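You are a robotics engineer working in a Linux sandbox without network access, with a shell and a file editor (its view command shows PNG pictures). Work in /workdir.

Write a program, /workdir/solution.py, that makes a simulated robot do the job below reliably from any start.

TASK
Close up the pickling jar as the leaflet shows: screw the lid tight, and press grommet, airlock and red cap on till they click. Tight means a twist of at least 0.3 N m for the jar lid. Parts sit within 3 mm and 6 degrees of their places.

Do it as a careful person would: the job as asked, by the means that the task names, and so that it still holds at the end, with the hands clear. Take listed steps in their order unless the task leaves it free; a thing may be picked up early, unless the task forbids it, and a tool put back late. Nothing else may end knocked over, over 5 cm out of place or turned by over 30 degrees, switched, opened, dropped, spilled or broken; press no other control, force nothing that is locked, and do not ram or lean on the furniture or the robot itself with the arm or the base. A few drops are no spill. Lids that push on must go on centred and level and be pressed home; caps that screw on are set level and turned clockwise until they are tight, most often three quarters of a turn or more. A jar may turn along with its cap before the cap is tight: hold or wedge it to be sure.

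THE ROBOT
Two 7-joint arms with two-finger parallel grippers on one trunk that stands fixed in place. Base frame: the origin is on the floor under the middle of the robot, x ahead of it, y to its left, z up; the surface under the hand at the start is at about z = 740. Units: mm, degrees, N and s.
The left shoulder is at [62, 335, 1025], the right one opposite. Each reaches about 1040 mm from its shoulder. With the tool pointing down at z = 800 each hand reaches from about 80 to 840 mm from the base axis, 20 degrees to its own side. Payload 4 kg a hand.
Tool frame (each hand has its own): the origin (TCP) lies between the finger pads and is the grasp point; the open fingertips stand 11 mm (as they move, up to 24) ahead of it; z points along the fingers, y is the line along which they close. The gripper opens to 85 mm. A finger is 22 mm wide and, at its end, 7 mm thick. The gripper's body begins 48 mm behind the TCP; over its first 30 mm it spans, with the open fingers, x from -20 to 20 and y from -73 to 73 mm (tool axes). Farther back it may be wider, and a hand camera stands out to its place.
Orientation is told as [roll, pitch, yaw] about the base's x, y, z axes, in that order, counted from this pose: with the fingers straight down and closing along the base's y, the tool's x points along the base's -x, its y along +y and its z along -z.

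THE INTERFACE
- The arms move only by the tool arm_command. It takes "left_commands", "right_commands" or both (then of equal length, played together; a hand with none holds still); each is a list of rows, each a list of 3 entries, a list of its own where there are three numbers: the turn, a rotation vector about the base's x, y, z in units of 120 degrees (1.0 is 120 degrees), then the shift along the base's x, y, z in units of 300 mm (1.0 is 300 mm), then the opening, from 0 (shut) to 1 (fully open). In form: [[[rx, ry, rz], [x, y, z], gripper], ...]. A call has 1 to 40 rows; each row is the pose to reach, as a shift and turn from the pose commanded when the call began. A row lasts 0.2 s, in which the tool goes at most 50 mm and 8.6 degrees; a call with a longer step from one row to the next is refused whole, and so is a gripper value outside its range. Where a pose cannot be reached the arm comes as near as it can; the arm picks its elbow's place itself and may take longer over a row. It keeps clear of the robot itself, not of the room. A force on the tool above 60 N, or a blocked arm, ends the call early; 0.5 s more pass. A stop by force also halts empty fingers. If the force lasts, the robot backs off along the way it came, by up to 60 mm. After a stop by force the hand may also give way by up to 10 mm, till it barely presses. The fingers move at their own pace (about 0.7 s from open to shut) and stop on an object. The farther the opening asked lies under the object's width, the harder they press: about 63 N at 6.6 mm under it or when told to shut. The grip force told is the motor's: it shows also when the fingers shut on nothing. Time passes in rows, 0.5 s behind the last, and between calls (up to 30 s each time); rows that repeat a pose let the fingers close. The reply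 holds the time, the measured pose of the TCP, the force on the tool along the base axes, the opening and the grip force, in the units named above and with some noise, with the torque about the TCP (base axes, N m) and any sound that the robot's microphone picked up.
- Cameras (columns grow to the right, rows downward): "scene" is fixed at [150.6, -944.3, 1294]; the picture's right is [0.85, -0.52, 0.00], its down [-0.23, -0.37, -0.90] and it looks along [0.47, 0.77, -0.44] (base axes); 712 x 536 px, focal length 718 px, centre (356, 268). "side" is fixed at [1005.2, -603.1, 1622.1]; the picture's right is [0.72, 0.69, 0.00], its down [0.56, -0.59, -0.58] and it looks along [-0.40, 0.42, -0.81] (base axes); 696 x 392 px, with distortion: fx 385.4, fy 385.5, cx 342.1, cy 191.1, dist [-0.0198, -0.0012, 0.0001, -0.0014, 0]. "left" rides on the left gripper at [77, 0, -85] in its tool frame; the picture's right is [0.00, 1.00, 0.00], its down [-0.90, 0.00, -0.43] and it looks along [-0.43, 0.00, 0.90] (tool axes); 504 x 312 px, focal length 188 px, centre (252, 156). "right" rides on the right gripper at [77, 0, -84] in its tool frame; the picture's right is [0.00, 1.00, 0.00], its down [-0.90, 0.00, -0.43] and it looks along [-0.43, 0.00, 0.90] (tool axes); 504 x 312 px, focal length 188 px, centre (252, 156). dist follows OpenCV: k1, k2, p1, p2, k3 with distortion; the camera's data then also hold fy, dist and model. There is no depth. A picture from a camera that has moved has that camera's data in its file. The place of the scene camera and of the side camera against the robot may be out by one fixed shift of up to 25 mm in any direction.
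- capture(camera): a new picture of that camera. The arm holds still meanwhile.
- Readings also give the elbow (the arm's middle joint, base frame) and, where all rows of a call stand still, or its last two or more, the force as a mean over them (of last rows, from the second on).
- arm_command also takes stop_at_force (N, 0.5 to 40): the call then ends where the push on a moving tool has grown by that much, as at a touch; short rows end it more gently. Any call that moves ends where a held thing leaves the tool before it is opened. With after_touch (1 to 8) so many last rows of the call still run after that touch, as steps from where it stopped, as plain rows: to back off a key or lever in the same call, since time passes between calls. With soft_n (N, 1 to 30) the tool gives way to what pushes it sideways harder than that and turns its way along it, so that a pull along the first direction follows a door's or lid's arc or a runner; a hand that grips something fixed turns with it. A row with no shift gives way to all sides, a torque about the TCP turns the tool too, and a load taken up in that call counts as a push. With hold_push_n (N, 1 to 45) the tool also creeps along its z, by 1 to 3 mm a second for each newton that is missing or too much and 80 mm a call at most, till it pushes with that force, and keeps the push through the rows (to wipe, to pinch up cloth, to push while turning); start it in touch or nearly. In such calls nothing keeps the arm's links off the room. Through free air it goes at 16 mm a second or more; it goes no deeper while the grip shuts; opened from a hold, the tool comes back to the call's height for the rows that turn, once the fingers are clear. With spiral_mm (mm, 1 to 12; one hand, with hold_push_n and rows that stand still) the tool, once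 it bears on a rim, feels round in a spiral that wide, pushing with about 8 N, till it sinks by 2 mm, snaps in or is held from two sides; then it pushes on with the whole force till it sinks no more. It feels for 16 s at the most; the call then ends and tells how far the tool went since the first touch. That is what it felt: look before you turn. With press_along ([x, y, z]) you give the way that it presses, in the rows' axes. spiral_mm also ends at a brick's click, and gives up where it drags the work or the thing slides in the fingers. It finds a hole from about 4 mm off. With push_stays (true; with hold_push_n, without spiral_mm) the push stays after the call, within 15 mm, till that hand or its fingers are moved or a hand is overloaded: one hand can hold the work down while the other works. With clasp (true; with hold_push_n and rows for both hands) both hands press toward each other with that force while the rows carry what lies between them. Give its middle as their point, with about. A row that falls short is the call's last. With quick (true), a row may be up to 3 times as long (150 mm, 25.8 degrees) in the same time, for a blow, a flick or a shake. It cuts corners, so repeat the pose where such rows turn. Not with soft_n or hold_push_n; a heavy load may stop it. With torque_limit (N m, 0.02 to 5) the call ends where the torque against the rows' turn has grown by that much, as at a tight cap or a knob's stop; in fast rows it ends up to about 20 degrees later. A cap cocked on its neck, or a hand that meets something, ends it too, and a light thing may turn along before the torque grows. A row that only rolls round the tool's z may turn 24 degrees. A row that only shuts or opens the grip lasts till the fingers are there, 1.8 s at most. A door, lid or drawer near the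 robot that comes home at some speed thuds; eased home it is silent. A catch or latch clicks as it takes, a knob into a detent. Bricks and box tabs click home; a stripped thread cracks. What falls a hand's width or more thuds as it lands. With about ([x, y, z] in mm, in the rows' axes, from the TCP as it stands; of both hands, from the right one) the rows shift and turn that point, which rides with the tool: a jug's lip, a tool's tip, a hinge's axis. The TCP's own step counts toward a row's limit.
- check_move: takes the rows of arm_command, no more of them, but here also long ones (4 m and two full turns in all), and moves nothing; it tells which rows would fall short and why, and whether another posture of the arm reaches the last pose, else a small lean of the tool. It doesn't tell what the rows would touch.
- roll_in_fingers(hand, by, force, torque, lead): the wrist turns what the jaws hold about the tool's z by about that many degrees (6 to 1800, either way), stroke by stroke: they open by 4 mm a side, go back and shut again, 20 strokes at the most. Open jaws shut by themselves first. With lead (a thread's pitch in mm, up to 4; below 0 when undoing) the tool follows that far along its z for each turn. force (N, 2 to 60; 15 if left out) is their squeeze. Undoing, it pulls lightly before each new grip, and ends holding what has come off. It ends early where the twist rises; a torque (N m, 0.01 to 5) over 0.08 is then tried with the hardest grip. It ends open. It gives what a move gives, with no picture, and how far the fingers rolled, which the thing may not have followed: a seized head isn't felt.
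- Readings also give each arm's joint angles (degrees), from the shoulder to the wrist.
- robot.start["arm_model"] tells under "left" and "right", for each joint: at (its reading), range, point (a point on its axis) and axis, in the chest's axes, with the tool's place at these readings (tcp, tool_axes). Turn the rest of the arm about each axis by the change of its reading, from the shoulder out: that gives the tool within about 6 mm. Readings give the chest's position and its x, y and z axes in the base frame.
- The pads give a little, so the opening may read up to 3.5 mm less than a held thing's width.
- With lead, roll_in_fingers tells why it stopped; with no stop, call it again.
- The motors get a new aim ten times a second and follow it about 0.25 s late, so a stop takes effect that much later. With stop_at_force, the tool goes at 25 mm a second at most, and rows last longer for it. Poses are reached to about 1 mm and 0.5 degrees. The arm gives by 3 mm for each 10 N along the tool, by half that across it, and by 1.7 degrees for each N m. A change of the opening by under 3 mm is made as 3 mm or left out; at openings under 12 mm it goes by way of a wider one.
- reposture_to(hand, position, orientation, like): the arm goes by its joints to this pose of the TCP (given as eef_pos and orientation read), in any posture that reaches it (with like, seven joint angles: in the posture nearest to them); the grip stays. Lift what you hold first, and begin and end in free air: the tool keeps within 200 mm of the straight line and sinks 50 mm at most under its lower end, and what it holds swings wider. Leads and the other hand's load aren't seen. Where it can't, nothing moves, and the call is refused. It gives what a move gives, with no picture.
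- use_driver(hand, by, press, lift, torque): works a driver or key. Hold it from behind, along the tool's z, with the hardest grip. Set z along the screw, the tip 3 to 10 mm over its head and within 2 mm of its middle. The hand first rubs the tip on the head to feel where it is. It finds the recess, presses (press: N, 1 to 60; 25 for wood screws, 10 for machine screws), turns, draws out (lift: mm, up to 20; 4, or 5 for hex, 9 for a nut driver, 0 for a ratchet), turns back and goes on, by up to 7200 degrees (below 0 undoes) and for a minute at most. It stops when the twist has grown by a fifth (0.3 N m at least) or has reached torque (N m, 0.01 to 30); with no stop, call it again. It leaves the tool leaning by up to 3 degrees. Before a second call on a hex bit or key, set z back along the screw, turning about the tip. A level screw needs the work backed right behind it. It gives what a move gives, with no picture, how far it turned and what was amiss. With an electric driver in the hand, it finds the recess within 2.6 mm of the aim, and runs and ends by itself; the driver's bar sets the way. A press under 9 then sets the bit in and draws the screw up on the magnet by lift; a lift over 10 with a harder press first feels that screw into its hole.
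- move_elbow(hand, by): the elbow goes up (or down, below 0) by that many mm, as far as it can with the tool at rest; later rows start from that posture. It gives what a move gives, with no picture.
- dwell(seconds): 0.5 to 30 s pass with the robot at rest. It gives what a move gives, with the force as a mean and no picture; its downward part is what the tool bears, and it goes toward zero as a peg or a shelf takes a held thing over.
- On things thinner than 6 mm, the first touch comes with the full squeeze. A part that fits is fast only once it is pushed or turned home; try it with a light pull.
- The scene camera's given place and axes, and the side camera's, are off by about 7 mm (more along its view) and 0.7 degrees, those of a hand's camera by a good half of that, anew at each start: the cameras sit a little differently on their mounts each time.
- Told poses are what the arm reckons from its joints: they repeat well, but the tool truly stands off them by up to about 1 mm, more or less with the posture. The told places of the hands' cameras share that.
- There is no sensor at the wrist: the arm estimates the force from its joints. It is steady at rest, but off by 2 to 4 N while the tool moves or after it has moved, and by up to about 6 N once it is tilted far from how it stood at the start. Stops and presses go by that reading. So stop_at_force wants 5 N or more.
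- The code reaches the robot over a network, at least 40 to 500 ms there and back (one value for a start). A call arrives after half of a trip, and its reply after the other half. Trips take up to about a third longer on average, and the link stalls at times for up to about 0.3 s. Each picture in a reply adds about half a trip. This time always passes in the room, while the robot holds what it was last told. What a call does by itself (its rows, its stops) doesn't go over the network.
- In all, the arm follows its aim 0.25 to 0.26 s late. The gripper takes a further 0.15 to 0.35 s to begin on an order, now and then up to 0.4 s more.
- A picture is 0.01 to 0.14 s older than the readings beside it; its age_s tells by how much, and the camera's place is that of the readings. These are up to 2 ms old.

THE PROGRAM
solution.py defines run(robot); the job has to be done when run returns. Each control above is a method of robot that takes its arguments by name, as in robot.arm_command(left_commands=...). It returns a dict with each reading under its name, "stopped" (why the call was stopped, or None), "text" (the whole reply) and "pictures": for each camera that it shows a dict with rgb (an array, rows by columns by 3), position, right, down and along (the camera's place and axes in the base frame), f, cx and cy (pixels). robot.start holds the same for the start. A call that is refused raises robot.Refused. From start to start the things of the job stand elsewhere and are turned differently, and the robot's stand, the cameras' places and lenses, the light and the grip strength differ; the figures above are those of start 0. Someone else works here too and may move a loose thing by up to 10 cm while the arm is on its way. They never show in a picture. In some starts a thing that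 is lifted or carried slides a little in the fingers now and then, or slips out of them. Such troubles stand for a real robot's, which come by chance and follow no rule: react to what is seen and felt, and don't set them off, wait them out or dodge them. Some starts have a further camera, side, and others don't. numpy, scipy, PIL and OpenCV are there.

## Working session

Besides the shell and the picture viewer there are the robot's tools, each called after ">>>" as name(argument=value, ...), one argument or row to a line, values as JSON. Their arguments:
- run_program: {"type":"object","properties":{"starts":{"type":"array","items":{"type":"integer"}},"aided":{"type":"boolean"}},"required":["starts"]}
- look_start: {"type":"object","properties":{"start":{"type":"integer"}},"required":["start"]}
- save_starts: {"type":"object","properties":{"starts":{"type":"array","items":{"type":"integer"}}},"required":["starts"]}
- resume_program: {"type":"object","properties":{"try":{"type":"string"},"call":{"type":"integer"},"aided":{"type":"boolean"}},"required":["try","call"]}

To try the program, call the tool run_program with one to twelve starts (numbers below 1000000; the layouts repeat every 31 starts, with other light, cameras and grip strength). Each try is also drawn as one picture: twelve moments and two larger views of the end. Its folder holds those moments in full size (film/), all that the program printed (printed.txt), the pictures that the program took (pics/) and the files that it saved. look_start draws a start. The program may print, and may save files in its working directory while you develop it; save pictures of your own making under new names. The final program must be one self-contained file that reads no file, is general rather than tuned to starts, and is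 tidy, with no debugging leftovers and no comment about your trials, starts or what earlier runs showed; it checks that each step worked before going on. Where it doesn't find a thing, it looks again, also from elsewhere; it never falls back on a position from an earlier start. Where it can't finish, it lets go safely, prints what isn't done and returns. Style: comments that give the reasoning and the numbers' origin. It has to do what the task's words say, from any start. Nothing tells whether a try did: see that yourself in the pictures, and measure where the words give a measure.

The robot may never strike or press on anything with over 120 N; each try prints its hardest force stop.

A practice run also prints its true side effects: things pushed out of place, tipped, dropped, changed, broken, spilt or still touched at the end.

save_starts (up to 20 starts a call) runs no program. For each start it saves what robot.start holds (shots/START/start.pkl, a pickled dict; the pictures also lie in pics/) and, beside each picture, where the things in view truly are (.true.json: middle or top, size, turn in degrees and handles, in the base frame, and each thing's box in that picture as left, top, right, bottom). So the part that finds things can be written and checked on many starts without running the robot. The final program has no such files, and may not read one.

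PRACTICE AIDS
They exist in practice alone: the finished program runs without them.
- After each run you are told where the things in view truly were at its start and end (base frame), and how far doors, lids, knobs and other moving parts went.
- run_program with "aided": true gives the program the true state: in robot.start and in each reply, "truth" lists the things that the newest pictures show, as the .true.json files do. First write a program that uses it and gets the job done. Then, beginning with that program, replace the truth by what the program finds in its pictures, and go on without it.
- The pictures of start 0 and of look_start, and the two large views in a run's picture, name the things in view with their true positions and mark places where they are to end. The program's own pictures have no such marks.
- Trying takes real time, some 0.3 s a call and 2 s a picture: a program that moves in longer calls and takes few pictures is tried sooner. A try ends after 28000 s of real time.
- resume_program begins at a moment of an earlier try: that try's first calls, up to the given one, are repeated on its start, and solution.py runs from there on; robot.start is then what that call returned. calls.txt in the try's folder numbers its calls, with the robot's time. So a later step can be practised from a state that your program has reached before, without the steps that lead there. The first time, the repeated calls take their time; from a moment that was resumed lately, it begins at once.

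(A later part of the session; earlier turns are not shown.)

```bash
cd /workdir; cat src/job.py
```

```text
# ------------------------------------------------------------------ the parts

# width: the diameter taken; ask: the opening asked for; zone: where that diameter lies along the axis;
# level: how far along the axis the pads reach; slant: the most that the fingers may differ from the axis
# for the part to go onward; aside: how far off the axis the grip lies. The gasket is taken by its wall, to stay round.
Grip = namedtuple('Grip', 'width ask zone level slant aside', defaults=[0])
# seat: height of the part's middle over the jar's rim; base: what it is lined up with; slack: how far above its
# seat it may be let go; top: the grip for setting it in; under: a grip from its other end, along the reversed axis.
Part = namedtuple('Part', 'label seat base slack top under')
PARTS = {
    'weight': Part('glass weight', -12, 'neck', 4, Grip(15.5, 0, (-3, 11), -0.5, 40), Grip(49, 0, (3, 11), -1, 30)),
    'gasket': Part('gasket', -1, 'neck', 7, Grip(11, 0, (-5, 5), -2.5, 30, 23.5), Grip(9, 0, (-3, 5), -2, 30, 22)),
    'lid': Part('lid', 13, 'gasket', 4, Grip(38, 0, (2, 17), 4, 40), Grip(67, 0, (-1, 17), 3, 30)),
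    'grommet': Part('grommet', 21.5, 'lid', 6, Grip(23, 19, (1, 8.5), 0, 80), Grip(16, 12.5, (-1, 8.5), 0.5, 30)),
    'airlock': Part('airlock', 45.5, 'grommet', 5, Grip(33.5, 0, (-15, 39), -3, 110), Grip(8.4, 0, (16, 39), 22, 30)),
    'cup': Part('float cup', 58.5, 'lid', 32, Grip(21, 18, (-16, 16), 6, 100), Grip(21, 18, (-16, 16), 5, 100)),
    'cap': Part('red cap', 82.5, 'lid', 4, Grip(41, 0, (-5, 5), -3.5, 40), Grip(41, 0, (-5, 5), -3.5, 30)),
}
PUSH_FITS = ('grommet', 'airlock', 'cap')
ATTEMPTS = 6
JAR_HEIGHT = 115.0
LID_PITCH, LID_TRAVEL = 4.0, 8.0            # the lid comes down 8 mm in two turns
TABLE_EDGE = 500.0
WORK_AREA = ((480, 826), (-700, 380))       # x from the table's edge to the leaflets, y as far as the hands reach

Grasp = namedtuple('Grasp', 'cost hand grip slant side opening pose')


def grasp_pose(body, grip, slant, side, opening, floor):
    """The tool's pose for a grip, drawn back as far as the floor demands."""
    axis = body.axis if grip is PARTS[body.name].top else -body.axis
    side = unit(side - (side @ axis) * axis)
    sin, cos = np.sin(np.radians(slant)), np.cos(np.radians(slant))
    x, z = sin * axis + cos * side, sin * side - cos * axis
    axes = np.c_[x, np.cross(z, x), z]
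    closed = min(grip.width, grip.ask or grip.width)
    tip = tip_ahead(closed)
    # The pad's leading corner lies half a pad (11 mm) short of the axis from above, and 8 mm past it from the side.
    corner = body.centre + grip.level * axis + (19 * slant / 90 - 11) * side + grip.aside * axes[:, 1]
    pose = Pose(corner + 11 * x - tip * z, axes)
    if z[2] < -0.5:
        sunk = max(np.max(floor + room - placed(points, [pose])[0, :, 2])
                   for points, room in (hand_points(round(closed)), hand_points(round(opening))))
        pose = backed(pose, max(sunk, 0) / -z[2])
    return pose


def between_pads(body, grip, pose):
    """How many mm of the grip's zone, along the part's axis, the pads cover when they close at a pose."""
    axis = body.axis if grip is PARTS[body.name].top else -body.axis
    core = (body.centre + np.outer(np.arange(*grip.zone, 0.5), axis) - pose.place) @ pose.axes
    return 0.5 * np.sum((np.abs(core[:, 0]) < 10.5) & (core[:, 2] < tip_ahead(grip.ask or grip.width) - 1))


class Job:
    """What is known of the jar and its parts, and the steps that put them together."""

    def __init__(self, robot):
        self.arms = Arms(robot)
        self.mounts = {hand: np.zeros(6) for hand in SHOULDERS}
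        self.table, self.rim = 740.0, None
        self.loose = {}     # parts lying about, as last seen
        self.stack = {}     # the neck and what is on it
        self.held = {}      # hand: the part in that hand's tool frame
        self.taken = {}     # hand: the grasp it holds that part with
        self.vacated = []   # parts as they lay before they were picked from the table
        self.mistaken = []  # what looked like a part from afar, but not from near
        self.clicks = 0     # the count of clicks at which the part being fitted is home
        self.stations = cycle(((620, 10), (560, 25), (660, 15)))    # x and lean of each next survey

    # -------------------------------------------------------------- looking

    def look(self, hand):
        """Take a picture with a hand's camera."""
        picture = self.arms.call('capture', camera=hand)['pictures'][hand]
        hands = [(*self.arms.pose(h), self.arms.width(h)) for h in (hand, OTHER[hand])]
        view = View(picture, hands, self.mounts[hand], self.table)
        view.hiding = [*self.stack.values(), *(self.in_hand(h) for h in self.held)]
        return view

    def in_hand(self, hand):
        """Where the held part is now. The grommet is squashed between the pads."""
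        part, (place, axes) = self.held[hand], self.arms.pose(hand)
        squashed = max(1 - self.arms.width(hand) / self.taken[hand].grip.width, 0) * (part.name == 'grommet')
        return Body(part.name, place + axes @ part.centre, axes @ part.axis,
                    np.eye(3) - squashed * np.outer(axes[:, 1], axes[:, 1]))

    def hold(self, hand, body):
        """Note a part's pose in a hand. Flat pads keep a round part midway between them and parallel to them."""
        place, axes = self.arms.pose(hand)
        free = [1, bool(self.taken[hand].grip.aside), 1]
        self.held[hand] = Body(body.name, (body.centre - place) @ axes * free, body.axis @ axes * free)

    def get_ready(self):
        """Bring each arm into the posture with joint 7 mid-range, and find how its camera sits."""
        for hand, side in (('left', 1), ('right', -1)):
            self.arms.untwist(hand, [480, 300 * side, 1000])
        for hand, y in (('left', 90), ('right', -350)):
            views = []
            for shift in (0, -70, 70):
                # At this lean the fingers show against the table top.
                self.travel(hand, Pose(np.array([640, y + shift, 985]), leaning(55, 0)))
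                views.append(self.look(hand))
                self.mounts[hand], share = calibrate(views)
                if share > 0.8:
                    break

    def survey(self, x, lean):
        """Four pictures from about 320 mm above the table, which cover all that the hands can reach."""
        views = []
        self.park('left')
        for hand, stops in (('right', (-240, -460)), ('left', (-20, 200))):
            self.park(hand)
            for y in stops:
                self.travel(hand, Pose(np.array([x, y, 985]), leaning(lean, 0)))
                views.append(self.look(hand))
            self.park(hand)
        return views

    def search(self, names):
        """Survey the table till the jar and the first of these parts are found, each time from other places."""
        for _ in range(3):
            views = self.survey(*next(self.stations))
            if self.rim is None:
                self.find_jar(views)
            if self.rim is None:
                continue
            for name in names:
                body = self.loose.get(name) or self.find_part(name, views, WORK_AREA)
                if body:
                    self.loose[name] = body
            if names[0] in self.loose:
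                return
            self.mistaken = []
        raise Trouble('it is nowhere to be seen' if self.stack else 'the jar is nowhere to be seen')

    def find_part(self, name, views, area):
        """Look for a part where nothing else is, and where no closer look has shown that it is not."""
        def clearance(points):
            ruled_out = [body.distance(points) for body in self.mistaken if body.name == name]
            return np.min([self.clearance(points, name), *ruled_out], axis=0)

        return find(name, views, self.table, area, clearance)

    def find_jar(self, views):
        """Find the jar roughly by its green contents, then exactly by its neck, which gives the table's level too."""
        for spot, _ in spots('pickles', views, self.table, WORK_AREA, PATCHES['pickles'])[:1]:
            level = self.table + JAR_HEIGHT - half_height('neck')
            neck = max((Body('neck', [spot[0] + x, spot[1] + y, level]).fit(views, WIDE, loose=(8, 0.3))
                        for x, y in product((-10, 0, 10), range(-36, 37, 12))), key=lambda body: body.support)
            if neck.support > 0.15:
                self.stack['neck'] = Body('neck', neck.centre)
                self.rim = neck.centre + half_height('neck') * UP
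                self.table = self.rim[2] - JAR_HEIGHT

    def vantage(self, hand, body, views):
        """A pose from which the hand's camera sees a part about 35 degrees off the vertical, and from a new side.

        Costs are for, in turn: lacking room for the hand, things in the line of sight, a side that was seen before,
        a long way and a poor view, a straight wrist. A cup's end has to be seen to tell if it is the open one.
        """
        forward = heading(body.centre - SHOULDERS[hand])
        points, room = hand_points(FULL_OPENING)
        choices = []
        for bearing, lean, height in product(range(90, 271, 45), (10, 25, 40, 55), (180, 240)):
            way = toward(forward + bearing)
            eye, axes = body.centre + 130 * way + height * UP, leaning(lean, forward)
            pose = Pose(eye - axes @ CAMERA_PLACE, axes)
            right, down, along = CAMERA_AXES @ ((body.centre - eye) @ axes)
            in_view = abs(right) < along and -0.65 * along < down < 0.08 * along + 0.25 * abs(right)
            if in_view and allowed(hand, pose):
                cost = 10 * max(np.max(room + 15 - self.clearance(placed(points, [pose]), body.name)), 0)
                cost += 3 * max(15 - self.clearance(np.linspace(body.centre, eye, 21)[3:], body.name).min(), 0)
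                cost += sum(40 * max(way @ unit((view.place - body.centre) * [1, 1, 0]), 0) for view in views)
                cost += norm(pose.place - self.arms.pose(hand).place) / 20 + height / 6 + lean / 5
                cost += max(25 - wrist_bend(hand, pose), 0)
                cost -= 60 * abs(way @ body.axis) * (body.name == 'cup' and abs(open_end(body, views)) < 0.05)
                choices.append((cost, pose))
        if not choices:
            raise Trouble('it lies out of reach')
        return min(choices, key=lambda choice: choice[0])[1]

    def locate(self, name, hand):
        """Look at a loose part from two sides. Pictures from before somebody moved it are dropped."""
        self.park(OTHER[hand])
        if self.arms.twisted(hand):
            self.park(hand)
        self.arms.asked[hand] = FULL_OPENING
        views = []
        for _ in range(6):
            body = self.loose[name]
            self.travel(hand, self.vantage(hand, body, views))
            view = self.look(hand)
            views.append(view)
            if not self.still_there(body, view):
                views, body = [view], self.find_part(name, [view], around(body.centre, 140))
            elif len(views) > 1:
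                body = self.find_part(name, views, around(body.centre, 40))
            if not body:
                self.mistaken.append(self.loose.pop(name))
                raise Trouble('it is not where it was seen')
            self.loose[name] = body
            if len(views) > 2 or len(views) == 2 and (name != 'cup' or abs(open_end(body, views)) > 0.05):
                return views
        raise Trouble('it does not show twice in the same place')

    @staticmethod
    def still_there(body, view):
        """Whether a new picture shows the part within 5 mm, across the line of sight, of where it was."""
        again = Body(body.name, body.centre, body.axis).fit([view], (5, 4, 3, 2.5), loose=(2, 4))
        aside = norm(np.cross(again.centre - body.centre, unit(body.centre - view.place)))
        return again.support > 0.5 * body.support and aside < 5

    # -------------------------------------------------------------- moving about

    def clearance(self, points, *but):
        """How far each point is from the bench's furniture, the jar and the loose parts, but for those named."""
        if self.rim is None:
            return points[..., 2] - self.table - JAR_HEIGHT
        foot = self.rim - JAR_HEIGHT * UP
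        gaps = [outside(np.abs(points - foot - box.mean(1)) - (box[:, 1] - box[:, 0]) / 2) for box in FURNITURE]
        gaps += [body.distance(points) for body in (*self.loose.values(), *self.stack.values()) if body.name not in but]
        return np.min(gaps, axis=0)

    def route(self, hand, start, goal, load=None):
        """Rows that rise, cross and come down, drawn back toward the shoulder if that keeps them clearer."""
        points, _ = hand_points(round(max(self.arms.asked[hand], self.arms.width(hand))))
        if load:
            points = np.vstack([points, load.skin()])
        best = None
        for pull, rise in sorted(product((0, 70, 140), range(0, 281, 40)), key=lambda pair: 1.5 * pair[0] + pair[1]):
            level = min(start.place[2], goal.place[2]) + rise
            corners, poses = [], []
            for end in (start, goal):
                outward = toward(heading(end.place - SHOULDERS[hand]))
                corners.append(within_reach(hand, moved(end, max(level - end.place[2], 0) * UP - pull * outward)))
            for first, second in zip([start, *corners], [*corners, goal]):
                # The motors run 0.25 s late, so a corner is only turned cleanly if its row is repeated.
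                poses += [within_reach(hand, pose) for pose in line(hand, first, second)] + [second]
            poses = poses[:-1]
            world = placed(points, [start, *poses])
            # The board's peg, 34 high, has the table's colour and is not looked for: it is flown over everywhere.
            gaps = np.minimum(self.clearance(world), world[..., 2] - self.table - 25).min(1)
            # 20 mm of room are wanted, but near either end hardly more than there is at that end.
            gone = np.array([[norm(pose.place - end.place) for end in (start, goal)] for pose in [start, *poses]])
            wanted = np.minimum(20, (gaps[[0, -1]] - 2 + 0.25 * gone).min(1))
            lacking = max(np.max(wanted - gaps), 0)
            if best is None or lacking < best[0] - 1:
                best = lacking, poses
            if lacking == 0:
                break
        return best[1]

    def travel(self, hand, goal):
        self.arms.go(hand, self.route(hand, self.arms.pose(hand), goal, self.held.get(hand)))

    def park(self, hand):
        """Take a hand home, and there undo any twist of its arm."""
        goal = home(hand)
        if norm(self.arms.pose(hand).place - goal.place) > 20:
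            self.travel(hand, goal)
        if self.arms.twisted(hand):
            try:
                self.arms.untwist(hand, goal.place)
            except Trouble:
                # A way by the joints may hardly sink under its lower end, so there are more ways from higher up.
< truncated lines 269-603 >
...aight(hand, above)
            arms.feel(hand, self.upright(hand, self.held[hand], self.rim + (part.seat - 1.5) * UP + aside), 2.5)
            self.check_grip(hand)
            if arms.clicks >= self.clicks or self.in_hand(hand).centre[2] - self.rim[2] - part.seat < part.slack:
                return
            self.draw_up(hand)
        raise Trouble('it does not go in')

    def come_over(self, hand, level, opening, twist=0):
        """Bring the fingertips 25 mm over a level on the jar's axis, with the other hand watching.

        Returns the pose at that level, which is as upright as the arm can be.
        """
        watcher = OTHER[hand]
        if norm((self.arms.pose(watcher).place - self.rim)[:2]) < 80:
            self.park(watcher)
        if self.arms.twisted(hand):
            self.park(hand)
        self.arms.asked[hand] = opening
        for lean in range(0, 40, 3):
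            axes = leaning(lean, heading(self.rim - SHOULDERS[hand])) @ turn(-twist * UP)
            pose = Pose(np.array([*self.rim[:2], level]) - tip_ahead(opening) * axes[:, 2], axes)
            if stretch(hand, moved(pose, 25 * UP)) < REACH:
                break
        self.travel(hand, moved(pose, 25 * UP))
        self.watch(watcher, level + 10)
        return pose

    def press(self, hand, clicks):
        """Push down 3 mm (3 to 4 N) at a time till the count of clicks is reached, then take the load off.

        The arm twists and drifts sideways under load, which would pry the fit, so each step undoes that.
        """
        arms = self.arms
        arms.nudge(hand)
        axes, rest = arms.pose(hand).axes, arms.read(hand, 'contact_force')
        shift, twist = np.zeros(3), np.zeros(3)
        for _ in range(25):
            push = arms.read(hand, 'contact_force') - rest
            if arms.clicks >= clicks or push[2] > 47:       # push fits take 45 N at most; at 60 the robot stops
                break
            step, undo = np.r_[0.2 * push[:2], -3], 0.5 * turn_between(arms.pose(hand).axes, axes)
            if arms.nudge(hand, step, undo):
                return
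            shift, twist = shift + step, twist + undo
        arms.nudge(hand, -shift, -twist)

    def press_on(self, name, clicks):
        """Press the top part home with the fingertips: shut, or spread on the open airlock's rim.

        A part that is still gripped cannot follow the jerk of the click, and may pop out again.
        """
        hand = nearest_hand(self.rim)
        pose = self.come_over(hand, self.stack[name].heights()[1], 20 if name == 'airlock' else 0)
        self.arms.feel(hand, moved(pose, -3 * UP), 3)
        self.press(hand, clicks)
        self.arms.straight(hand, within_reach(hand, moved(pose, 30 * UP)))
        self.arms.grip(hand, 50)

    def turn_lid(self, sense, strokes):
        """Turn the lid clockwise (sense 1) or back (-1), following its thread; returns the strokes it took.

        A stroke is 270 degrees, which joint 7 can do with 40 to spare at either end. Clockwise it ends when tight.
        That stop comes late, so the lid is run down by its narrow boss, where the fingers slide and spare the thread.
        """
        arms, hand, grip = self.arms, nearest_hand(self.rim), PARTS['lid'].top
        spread = grip.width + 14
        pose = self.come_over(hand, self.stack['lid'].heights()[1] + 3, spread, 135 * sense)
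        lid, _ = self.inspect('lid', hand, -LID_TRAVEL, PARTS['lid'].slack)
        if lid.support < 0.2:
            raise Trouble('it does not show on the jar')
        self.stack['lid'] = Body('lid', [*self.rim[:2], lid.centre[2]])
        pose = Pose(lid.centre + (grip.level + 1) * UP - tip_ahead(grip.width) * pose.axes[:, 2], pose.axes)
        try:
            for stroke in range(1, strokes + 1):
                self.grip_lid(hand, pose)
                rows = [Pose(pose.place - LID_PITCH * degrees / 360 * UP, turn(-degrees * UP) @ pose.axes)
                        for degrees in sense * np.arange(10, 271, 10)]
                if sense < 0:
                    arms.follow(hand, rows)
                elif arms.follow(hand, rows, torque_limit=0.35) and self.tighten(hand):
                    return stroke
                arms.grip(hand, spread)
                here = arms.pose(hand)
                gone = (sense * (heading(pose.axes[:, 0]) - heading(here.axes[:, 0])) + 45) % 360 - 45
                arms.go(hand, [Pose(here.place, here.axes @ turn(-degrees * UP))
                               for degrees in sense * np.linspace(0, gone, 15)[1:]])
                pose = moved(pose, (here.place[2] - pose.place[2]) * UP)
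            if sense > 0:
                raise Trouble('it does not get tight')
            return strokes
        finally:
            arms.grip(hand, FULL_OPENING)
            arms.straight(hand, moved(arms.pose(hand), 35 * UP))

    def grip_lid(self, hand, pose):
        """Feel down round the lid on the jar and shut the fingers; returns the twist that is read without load."""
        if self.arms.feel(hand, pose, 5) > 3:
            raise Trouble('the fingers do not get round the lid')
        idle = self.arms.read(hand, 'torque')[2]
        self.arms.grip(hand, 0)
        return (idle + self.arms.read(hand, 'torque')[2]) / 2

    def tighten(self, hand):
        """Turn on by degrees till the twist at rest reads 0.6 N m twice: the task's 0.3, and the reading's error.

        For this the lid is taken by its skirt, 20 mm farther down, where even a weak grip has the leverage.
        25 degrees take up the jar's play in its holder and the arm's give; a lid that turns so far is not tight yet.
        """
        arms = self.arms
        arms.grip(hand, FULL_OPENING)
        boss = arms.pose(hand)
        idle, twists = self.grip_lid(hand, moved(boss, -20 * UP)), [0.0, 0.0]
        while min(twists[-2:]) < 0.6 and len(twists) < 38:
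            arms.nudge(hand, twist=-0.7 * (twists[-1] < 0.6) * UP)
            twists.append(arms.read(hand, 'torque')[2] - idle)
        arms.nudge(hand, twist=1.7 * max(twists[-1], 0) * UP)       # the arm is wound up by 1.7 degrees per N m
        arms.grip(hand, FULL_OPENING)
        arms.straight(hand, boss)
        return min(twists[-2:]) >= 0.6

    # -------------------------------------------------------------- checking

    def inspect(self, name, hand, low, high):
        """The part as both cameras see it, and whether it is level on the jar's axis, so far over its seat."""
        seat = Body(name, self.rim + PARTS[name].seat * UP)
        views = [self.look(hand), self.look(OTHER[hand])]
        if name not in ('gasket', 'lid'):       # these hide what the pictures could be lined up by
            self.line_up('lid' if 'lid' in self.stack else 'neck', views[:1], views[1])
        in_glass = name in ('weight', 'cup')
        for view in views:
            # What the part sits on may be placed a little too high, and must not hide it for that.
            view.hiding = [Body(below.name, below.centre - 3 * UP) for below in self.stack.values() if not in_glass]
        guesses = [Body(name, seat.centre + rise * UP) for rise in np.arange(low, high + 20, 5)]
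        body = max((guess.fit(views, WIDE, loose=(4, 6)) for guess in guesses),
                   key=lambda body: body.support - 0.005 * norm(body.centre - seat.centre))
        off, (_, top, radius) = body.centre - seat.centre, seat.solids[0]
        if in_glass and body.support < (0.45 if name == 'weight' else 0.35):
            # Through glass its edges hardly show, and the neck's pass for the weight's. But its colour shows.
            uv, _ = views[0].project(seat.centre + top * UP + 0.5 * radius * circle(UP, 16))
            return seat, views[0].sample(views[0].likeness(name), uv).mean() > 0.5
        # The fit's tilt is good to about 2 mm at the rim, which on the grommet is more than 6 degrees.
        level = angle(body.axis, UP) < max(6, 130 / max(radius, half_height(name)))
        return body, body.support > 0.1 and level and norm(off[:2]) < 5 and low - 6 < off[2] < high + 3

    def check_set(self, name, hand):
        """Add a part that was let go to the stack. If it shows on the jar but sits wrongly, it is loose again."""
        self.stack.pop(name, None)
        body, seated = self.inspect(name, hand, 0, PARTS[name].slack * (name in (*PUSH_FITS, 'lid')))
        if seated:
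            self.stack[name] = Body(name, [*self.rim[:2], body.centre[2]])
        elif body.support > 0.3:
            self.loose[name] = body
            raise Trouble('it sits askew')
        else:
            raise Trouble('it does not show on the jar')

    def on_jar(self, body):
        return body.centre[2] > self.rim[2] - 20 and norm((body.centre - self.rim)[:2]) < 30

    def retrieve(self, name):
        """Find a part that was lost, on the jar or else on the table."""
        hand = nearest_hand(self.rim)
        self.come_over(hand, self.hover(name)[2] + half_height(name), 50)
        with suppress(Trouble):
            self.check_set(name, hand)
        if name not in self.stack and name not in self.loose:
            self.search([name])

    # -------------------------------------------------------------- the steps

    def put_on(self, name):
        """Fetch a part, turn it over if need be, set it on the jar and see that it sits there."""
        hand = self.lift_off(self.loose.pop(name)) if self.on_jar(self.loose[name]) else self.pick_up(name)
        if self.taken[hand].slant > self.taken[hand].grip.slant:
            raise Trouble('it has to be laid down where it can be taken better')
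        if self.taken[hand].grip is PARTS[name].under:
            hand = self.hand_over(hand)
        self.clicks = self.arms.clicks + 1
        self.set_in(name, hand)
        self.let_go(hand)
        if name == 'cup':
            self.come_over(hand, self.stack['airlock'].heights()[1] + 10, 50)
        self.check_set(name, hand)

    def screw_down(self):
        """A lid that binds before it is down and level is cross-threaded, and is taken back off its thread.

        The thread has two turns, so a lid that ran freely into its third stroke is given 2 mm more of doubt.
        """
        hand, strokes = nearest_hand(self.rim), self.turn_lid(1, 8)
        lid, seated = self.inspect('lid', hand, -LID_TRAVEL, -LID_TRAVEL + 2 * (strokes >= 3))
        if not seated:
            self.turn_lid(-1, min(strokes, 3))
            self.check_set('lid', hand)
            raise Trouble('it bound before it was down')
        self.stack['lid'] = Body('lid', [*self.rim[:2], lid.centre[2]])
        self.rim[2] = lid.centre[2] + LID_TRAVEL - PARTS['lid'].seat

    def cup_offset(self, hand):
        """How far aside the cup hangs. One picture from above tells that to half a mm, since its level is known."""
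        self.come_over(hand, self.stack['airlock'].heights()[1] + 10, 50)
        own = self.look(hand)
        self.line_up('lid', [own], self.look(OTHER[hand]))
        own.hiding, seat = [], self.rim + PARTS['cup'].seat * UP
        cup = Body('cup', seat).fit([own], WIDE, loose=(4, 0.5))
        off, sight = cup.centre - seat, cup.centre + half_height('cup') * UP - own.place
        return (off - off[2] / sight[2] * sight) * (cup.support > 0.2)

    def centre_cup(self):
        """The cup hangs on the airlock's pipe as it fell; a fingertip on its top slides it to within 2 mm of the axis.

        One finger fits into the airlock, with 4 mm of play either way along the closing line. It slides on the cup
        as much as the cup does on the pipe, so the stroke is twice the offset.
        """
        arms, hand = self.arms, nearest_hand(self.rim)
        off = self.cup_offset(hand)
        for _ in range(5):
            if norm(off) < 2:
                return
            top = self.rim[2] + PARTS['cup'].seat + half_height('cup')
            pose = self.come_over(hand, top, 50, (heading(off) - heading(self.rim - SHOULDERS[hand])) % 180 - 90)
            half = min(norm(off), 3) * unit(off)
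            pose = moved(pose, (50 + 7.5) / 2 * pose.axes[:, 1] + half)
            arms.straight(hand, moved(pose, 15 * UP))
            if arms.feel(hand, moved(pose, -4 * UP), 2.5) < 4:
                arms.nudge(hand, -2 * half)
            arms.nudge(hand, 20 * UP)
            off = self.cup_offset(hand)
        if norm(off) > 3:
            print(f'The float cup stays {norm(off):.1f} mm off its place.')

    def click_home(self, name):
        """Press a part that has not clicked as it was set in. One that still does not has to be set in anew."""
        if self.arms.clicks < self.clicks:
            self.press_on(name, self.clicks)
        if self.arms.clicks < self.clicks:
            self.check_set(name, nearest_hand(self.rim))
            self.loose[name] = self.stack.pop(name)
            raise Trouble('it does not click')
        self.stack[name] = Body(name, self.rim + PARTS[name].seat * UP)

    def assemble(self, name):
        """Do one step of the leaflet, going on from wherever a mishap leaves the part."""
        for _ in range(ATTEMPTS):
            try:
                self.empty_hands()
                if name not in self.stack and name not in self.loose:
                    self.retrieve(name)
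                if name not in self.stack:
                    self.put_on(name)
                if name == 'lid':
                    self.screw_down()
                elif name == 'cup':
                    self.centre_cup()
                elif name in PUSH_FITS:
                    self.click_home(name)
                return True
            except Trouble as trouble:
                print(f'{PARTS[name].label}: {trouble}')
        return False

    def stand_clear(self):
        """Let go of everything, if need be by feeling straight down for the table, and take the hands away."""
        with suppress(Trouble):
            self.empty_hands()
        for hand in SHOULDERS:
            with suppress(Trouble):
                if hand in self.held:
                    here = self.arms.pose(hand)
                    self.arms.feel(hand, moved(here, (self.table - here.place[2]) * UP), 5)
                    self.let_go(hand)
                self.park(hand)


def nearest_hand(place):
    return min(SHOULDERS, key=lambda hand: norm(SHOULDERS[hand] - place))


def around(centre, radius):
    return [(c - radius, c + radius) for c in centre[:2]]


def run(robot):
    """Do the leaflet's steps in order, stopping at one that cannot be done, since the later ones would bury it."""
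    job, steps = Job(robot), list(PARTS)
    try:
        job.get_ready()
        job.search(steps)
        while steps and job.assemble(steps[0]):
            steps.pop(0)
    except Trouble as trouble:
        print(trouble)
    job.stand_clear()
    print('Not done: ' + ', '.join(PARTS[name].label for name in steps) if steps else 'The jar is closed up.')
```

```bash
cd /workdir; sed -n 265,610p src/job.py
```

```text
            try:
                self.arms.untwist(hand, goal.place)
            except Trouble:
                # A way by the joints may hardly sink under its lower end, so there are more ways from higher up.
                self.travel(hand, moved(goal, 120 * UP))
                self.arms.untwist(hand, goal.place)

    def bearing(self, hand):
        """The azimuth along which a hand comes to the jar: from its shoulder, but well to its own side."""
        side = np.sign(SHOULDERS[hand][1])
        return -side * max(-side * heading(self.rim - SHOULDERS[hand]), 28)

    def top(self):
        return max(body.heights()[1] for body in self.stack.values())

    def hover(self, name):
        """Where a part's middle is when it hangs 10 mm over what it goes on."""
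        return np.array([*self.rim[:2], self.top() + 10 + half_height(name)])

    def upright(self, hand, part, centre):
        """The pose that holds a part, given in the tool frame, upright at a place."""
        closing = np.cross(toward(self.bearing(hand)), UP)
        own = unit(np.array([0, 1, 0]) - part.axis[1] * part.axis)
        axes = np.c_[UP, closing, np.cross(UP, closing)] @ np.array([part.axis, own, np.cross(part.axis, own)])
        return Pose(centre - axes @ part.centre, axes)

    def watch(self, hand, level):
        """Put a hand's camera 185 mm from the jar's axis, at right angles to the working hand.

        At a lean of 85 degrees it sees from 30 mm above its own level to 140 mm below; any lower than
        80 mm over the rim, and the hand would hang among the loose parts.
        """
        azimuth = -60 * np.sign(SHOULDERS[hand][1])
        axes = leaning(85, azimuth)
        eye = np.array([*self.rim[:2], max(level, self.rim[2] + 80)]) - 185 * toward(azimuth)
        self.arms.asked[hand] = FULL_OPENING
        if norm(self.arms.pose(hand).place + axes @ CAMERA_PLACE - eye) > 22:
            self.travel(hand, Pose(eye - axes @ CAMERA_PLACE, axes))

    # -------------------------------------------------------------- picking up

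    def grasps(self, body, grips, hands=tuple(SHOULDERS), suits=lambda pose: True):
        """All ways to take a part, cheapest first. Costs count about a point for each mm of lacking room.

        On the table, a grip that is up to 30 degrees too slanted is the last resort: it gets the part out of a corner.
        A loose part can be moved out of the hand's way, the jar and the furniture cannot.
        """
        part, floor, found = PARTS[body.name], self.floor_under(body), []
        on_table = not self.held and not self.on_jar(body)
        for grip in grips:
            axis = body.axis if grip is part.top else -body.axis
            steepest = np.cross(axis, np.cross(axis, UP)) if abs(axis[2]) < 0.99 else across(axis)[0]
            slants = range(10, grip.slant + 30 * on_table + 1, 10)
            for slant, roll, spare in product(slants, range(0, 360, 15), (14, 7)):
                side, opening = turn(roll * axis) @ unit(steepest), min(grip.width + spare, FULL_OPENING)
                lean = angle(np.sin(np.radians(slant)) * side - np.cos(np.radians(slant)) * axis, -UP)
                if lean > (50.5 if floor < self.table + 12 else 60) and not self.held:
                    continue
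                pose = grasp_pose(body, grip, slant, side, opening, floor)
                contact, onward = between_pads(body, grip, pose), grip is part.top and slant <= grip.slant
                costs = {hand: self.strain(hand, body, pose, onward) for hand in hands}
                if contact < 2.5 or not suits(pose) or min(costs.values()) == np.inf:
                    continue
                points, room = hand_points(round(opening))
                way_in = placed(points, [backed(pose, back) for back in (0, 20, 50)])
                lacking = max(np.max(room + 3 - self.clearance(way_in, body.name)), 0)
                if lacking and on_table and self.clearance(way_in, *self.loose).min() < 0:
                    continue
                cost = lacking + 4 * max(lacking - 3, 0) + 20 / contact + (14 - spare) / 2
                cost += (lean / 25) ** 2 * (not self.held) + (slant / 60) ** 2 + 30 * (slant > grip.slant)
                found += [Grasp(cost + costs[hand], hand, grip, slant, side, opening, pose) for hand in hands]
        return sorted((grasp for grasp in found if grasp.cost < np.inf), key=lambda grasp: grasp.cost)

    def floor_under(self, body):
        """The level that the fingers must stay above.

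        A tilted part leans on a board's edge from the table. On the jar, fingers pass inside the neck
        for the weight and outside the airlock for the cap, and would land on the stack for any other part.
        """
        floor = max(body.heights()[0] - 2.5 * (body.name == 'weight'), self.table - 1) - 0.5
        if self.on_jar(body) and body.name not in ('weight', 'cap'):
            return max(floor, self.top())
        return floor

    def strain(self, hand, body, pose, onward):
        """What it costs an arm to take a part so and, if it goes onward, to hold it over the jar."""
        poses = [pose, backed(pose, 50)]
        if onward:
            part = Body(body.name, (body.centre - pose.place) @ pose.axes, body.axis @ pose.axes)
            poses.append(self.upright(hand, part, self.hover(body.name)))
        twist = abs(lean_and_twist(hand, pose)[1])
        if twist > 172 or not all(allowed(hand, each) for each in poses):
            return np.inf
        span = max(stretch(hand, each) for each in poses)
        return max(span - 690, 0) / 10 + (twist / 70) ** 2 + max(twist - 150, 0) / 4

    def choose(self, grasps, alone=False):
        """The cheapest of the grasps that the robot agrees it can reach; alone, with the other arm out of the way."""
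        tried = []
        for grasp in grasps:
            hand = grasp.hand
            if any(hand == other.hand and norm(turn_between(grasp.pose.axes, other.pose.axes)) < 14 for other in tried):
                continue
            if alone:
                self.park(OTHER[hand])
            near = backed(grasp.pose, 50)
            if self.arms.can_follow(hand, self.route(hand, self.arms.pose(hand), near) + line(hand, near, grasp.pose)):
                return grasp
            tried.append(grasp)
            if len(tried) == 12:
                break
        raise Trouble('no grip on it can be reached')

    def go_near(self, grasp):
        self.arms.asked[grasp.hand] = grasp.opening
        self.travel(grasp.hand, backed(grasp.pose, 50))

    def take(self, body, grasp, views):
        """Go near, look once more, and close on the part. False if the fingers met something first."""
        self.go_near(grasp)
        view = self.look(grasp.hand)
        if not self.still_there(body, view):
            raise Trouble('it moved while the hand was on its way')
        body = Body(body.name, body.centre, body.axis).fit([*views, view], (3, 2.5, 2.5), loose=(3, 5)).squared()
        pose = grasp_pose(body, grasp.grip, grasp.slant, grasp.side, grasp.opening, self.floor_under(body))
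        return self.close_on(body, grasp._replace(pose=pose))

    def close_on(self, body, grasp):
        """Feel the way in and shut the fingers. False if they met something first."""
        hand, arms = grasp.hand, self.arms
        arms.straight(hand, backed(grasp.pose, 40))
        if arms.feel(hand, grasp.pose, 5) > 1:
            # A finger has come down on something, mostly a board; it will do if the pads are deep enough by then.
            arms.nudge(hand, -2 * grasp.pose.axes[:, 2])
            reached, planned = (between_pads(body, grasp.grip, pose) for pose in (arms.pose(hand), grasp.pose))
            if reached < min(planned / 2, 5):
                arms.straight(hand, backed(grasp.pose, 50))
                return False
        arms.grip(hand, grasp.grip.ask)
        self.taken[hand] = grasp
        if not self.gripping(hand):
            width = arms.width(hand)
            self.let_go(hand, 0)
            raise Trouble(f'the fingers closed to {width:.0f} mm without it')
        self.loose.pop(body.name, None)
        self.hold(hand, body)
        return True

    def gripping(self, hand):
        """Whether the fingers press on something of the right size; the pads give by up to 3.5 mm."""
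        grip, width = self.taken[hand].grip, self.arms.width(hand)
        return self.arms.read(hand, 'grip_force') > 0.5 and (grip.ask or grip.width) - 4 < width < grip.width + 3

    def check_grip(self, hand):
        if not self.gripping(hand):
            raise Trouble(f'the {PARTS[self.held[hand].name].label} slipped out of the fingers')

    def options(self, body, onward):
        """A part that goes onward to the jar is taken by its wrong end only if there is no other way."""
        part = PARTS[body.name]
        return onward and self.grasps(body, [part.top]) or self.grasps(body, [part.top, part.under])

    def pick_up(self, name, onward=True):
        """Take a part from the table, after moving a neighbour that a finger would land on; returns the hand."""
        rough = self.options(self.loose[name].squared(), onward)
        hand = rough[0].hand if rough else nearest_hand(self.loose[name].centre)
        views = self.locate(name, hand)
        body = self.loose[name].squared()
        grasps = sorted(self.options(body, onward), key=lambda grasp: grasp.cost + 2 * (grasp.hand != hand))
        for _ in range(4):
            grasp = self.choose(grasps, alone=True)
            fingers = placed(hand_points(round(grasp.opening))[0], [grasp.pose])
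            for other in self.loose.values():
                if onward and other.name != name and other.distance(fingers).min() < -1:
                    self.put_down(self.pick_up(other.name, onward=False))
                    raise Trouble(f'the {PARTS[other.name].label} had to be moved first')
            if self.take(body, grasp, views):
                self.vacated.append(body)
                return grasp.hand
            # A board's edge or the peg is under a finger: come in another way, best turned by 30 degrees.
            closing = grasp.pose.axes[:, 1]
            grasps = sorted((other._replace(cost=other.cost + 15 * (abs(other.pose.axes[:, 1] @ closing) > 0.87))
                             for other in grasps if norm(turn_between(other.pose.axes, grasp.pose.axes)) > 8),
                            key=lambda other: other.cost)
        raise Trouble('something is in the way of the fingers')

    def lift_off(self, body):
        """Take a part that sits wrongly on the jar; returns the hand."""
        hand = nearest_hand(self.rim)
        self.come_over(hand, body.heights()[1] + 10, 50)
        grasp = self.choose(self.grasps(body, [PARTS[body.name].top], [hand]))
        if not self.take(body, grasp, [self.look(OTHER[hand])]):
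            raise Trouble('the fingers do not get round it')
        self.draw_up(hand)
        return hand

    def draw_up(self, hand):
        """Lift the held part clear of the jar. One that holds fast is let go, or it would take the jar along."""
        body = self.in_hand(hand)
        rise = max(self.hover(body.name)[2] - body.centre[2], 5)
        if self.arms.feel(hand, moved(self.arms.pose(hand), rise * UP), 2.5) > 3:
            self.let_go(hand)
            raise Trouble('it sticks')

    def put_down(self, hand):
        """Lay the held part in a free place short of the jar; a tall one on its side if the fingers are steeper so."""
        part = self.held[hand]
        tall = part.name in ('grommet', 'airlock', 'cup')
        lean = (np.degrees(np.arctan2(part.axis[0], -part.axis[2])) + 35) % (90 if tall else 180) - 35
        points, _ = hand_points(FULL_OPENING)
        # Where a wide part has lain flat there is surely no board's edge and no peg; elsewhere there may be.
        places = [(body.centre, 15 - body.solids[0][2] / 2 * (abs(body.axis[2]) == 1))
                  for body in self.vacated if body.centre[0] < self.rim[0]]
        places += [(np.array([x, y, self.table]), 20) for x, y in product((570, 630), range(-420, 241, 60))]
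        choices = []
        for spot, doubt in places:
            axes = leaning(lean, heading(spot - SHOULDERS[hand]))
            body = Body(part.name, spot, axes @ part.axis)
            pose = Pose(spot + (self.table - 1 - body.heights()[0]) * UP - axes @ part.centre, axes)
            needed = np.vstack([body.skin(), *placed(points, [pose])])
            room = min(self.clearance(needed).min(), spot[0] - TABLE_EDGE, 30)
            way = norm(pose.place - self.arms.pose(hand).place)
            choices.append((100 * (not allowed(hand, moved(pose, 40 * UP))) + doubt - room + way / 100, pose))
        pose = min(choices, key=lambda choice: choice[0])[1]
        self.park(OTHER[hand])
        self.travel(hand, moved(pose, 40 * UP))
        self.check_grip(hand)
        self.arms.feel(hand, pose, 4)
        self.loose[part.name] = self.in_hand(hand)
        self.let_go(hand)

    def empty_hands(self):
        """Lay down whatever a hand still holds, and open one that has lost its part."""
        for hand in list(self.held):
            if self.gripping(hand):
                self.put_down(hand)
            else:
                self.let_go(hand)

    def hand_over(self, giver):
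        """Turn a part over: the other hand takes it from the far end, with its fingers across the giver's."""
        arms, taker, part = self.arms, OTHER[giver], PARTS[self.held[giver].name]
        # The hands face each other, both tipped up by half the giver's slant, with their wrists 230 mm over the table.
        onward, tipped = -90 * np.sign(SHOULDERS[giver][1]), self.taken[giver].slant / 2
        meeting = np.array([590, 0, self.table + 230 + WRIST_TO_TCP * np.sin(np.radians(tipped))])
        axes = leaning(90 + tipped, onward)
        self.travel(giver, Pose(meeting - axes @ self.held[giver].centre, axes))
        # From straight ahead the part is lost against the black hand; from above it shows against the table.
        arms.asked[taker] = FULL_OPENING
        self.travel(taker, Pose(meeting + 75 * toward(onward) + 35 * UP, leaning(40, onward + 180)))
        self.refit(giver, [self.look(giver), self.look(taker)])
        body, closing = self.in_hand(giver), arms.pose(giver).axes[:, 1]
        grip = part.top if body.axis @ toward(onward) > 0 else part.under
        crosswise = self.grasps(body, [grip], [taker], lambda pose: abs(pose.axes[:, 1] @ closing) < 0.15)
        grasp = self.choose(crosswise)
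        self.go_near(grasp)
        if not self.close_on(body, grasp):
            raise Trouble('the hands touched while passing it')
        self.let_go(giver, 0)
        self.park(giver)
        return taker

    def refit(self, hand, views):
        """Measure the held part anew, since it can slide and turn between the pads, or be the wrong way round.

        A guess has to explain the edges the better, the more it differs from what was known.
        """
        self.check_grip(hand)
        old, (x, y, z) = self.in_hand(hand), self.arms.pose(hand).axes.T
        changes = [(0, 0), (0, 15), (0, -15), (7 * x, 0), (-7 * x, 0), (7 * z, 0), (-7 * z, 0)]
        if old.name != 'grommet':       # its ends differ so much that the grip has told which one it holds
            changes.append((0, 180))
        guesses = [Body(old.name, old.centre + shift, turn(tilt * y) @ old.axis, old.squash) for shift, tilt in changes]

        def merit(body):
            return body.support - 0.008 * norm(body.centre - old.centre) - min(0.003 * angle(body.axis, old.axis), 0.1)

        body = max((guess.fit(views, WIDE, loose=(4, 6)) for guess in guesses), key=merit)
        if body.name in ('cup', 'cap') and open_end(body, views) < -0.1:
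            body.axis = -body.axis
        if body.support < 0.05:
            raise Trouble('it does not show where the fingers took it')
        if body.support > 0.15:
            self.hold(hand, body)

    def let_go(self, hand, lift=0.5):
        """Open a little and draw back along the fingers, which are beside the part all the way."""
        width = self.taken[hand].grip.width
        self.arms.grip(hand, width + np.clip(width / 2, 5, 12))
        self.held.pop(hand, None)
        here = self.arms.pose(hand)
        self.arms.straight(hand, within_reach(hand, moved(here, 55 * unit(lift * UP - here.axes[:, 2]))), 14)

    # -------------------------------------------------------------- setting in

    def line_up(self, name, own, side):
        """Measure the jar's axis in the working hand's pictures, and shift the watcher's to agree.

        Each arm is off by about a millimetre, so only what one camera sees of both things counts.
        """
        base, reaches = self.stack[name], (4, 3, 2.5, 2.5)
        near = Body(name, base.centre).fit(own, reaches, loose=(1.0, 0.2))
        both = Body(name, near.centre).fit([*own, side], reaches, loose=(1.0, 0.2))
        shift = np.r_[near.centre[:2], both.centre[2]] - base.centre if near.support > 0.25 else 0
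        self.rim = self.rim + shift
        for body in self.stack.values():
            body.centre = body.centre + shift
        far = Body(name, base.centre).fit([side], reaches, loose=(0.7, 0.2))
        side.place = side.place + (base.centre - far.centre) * (far.support > 0.2)

    def aim(self, name, hand):
        """Measure the held part and what it goes on with both cameras, and bring it over that.

        From a little short of the jar, a hand that points down sees past the part; one that lies level
        sees under it from over the jar. There the weight is lost against the neck, which is of the same glass.
        """
        own, short = [], 15 * UP - 45 * toward(self.bearing(hand))
        for offset in (short, 0, 0, 0)[:1 if name == 'weight' else None]:
            self.travel(hand, within_reach(hand, self.upright(hand, self.held[hand], self.hover(name) + offset)))
            self.watch(OTHER[hand], self.hover(name)[2] + half_height(name) + 5)
            views = [self.look(hand), self.look(OTHER[hand])]
            own = own[:1] + views[:1]
            self.line_up(PARTS[name].base, own, views[1])
            self.refit(hand, views)
            body = self.in_hand(hand)
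            if body.axis[2] < 0:
                raise Trouble('it is the wrong way up')
            if norm(body.centre - self.hover(name)) < 3 and angle(body.axis, UP) < 4:
                return
        self.travel(hand, self.upright(hand, self.held[hand], self.hover(name)))

    def set_in(self, name, hand):
        """Lower the held part till it bears. If that is too soon, aim anew, and then try a little to each side."""
        arms, part = self.arms, PARTS[name]
        for aside in ((0, 0, 0), (0, 0, 0), (1.2, 0, 0), (-1.2, 0, 0), (0, 1.2, 0), (0, -1.2, 0)):
            self.aim(name, hand)
            above = self.upright(hand, self.held[hand], self.hover(name) - 5 * UP + aside)
            for _ in range(2):
                arms.straight(hand, above)
            arms.feel(hand, self.upright(hand, self.held[hand], self.rim + (part.seat - 1.5) * UP + aside), 2.5)
            self.check_grip(hand)
            if arms.clicks >= self.clicks or self.in_hand(hand).centre[2] - self.rim[2] - part.seat < part.slack:
                return
            self.draw_up(hand)
        raise Trouble('it does not go in')
```

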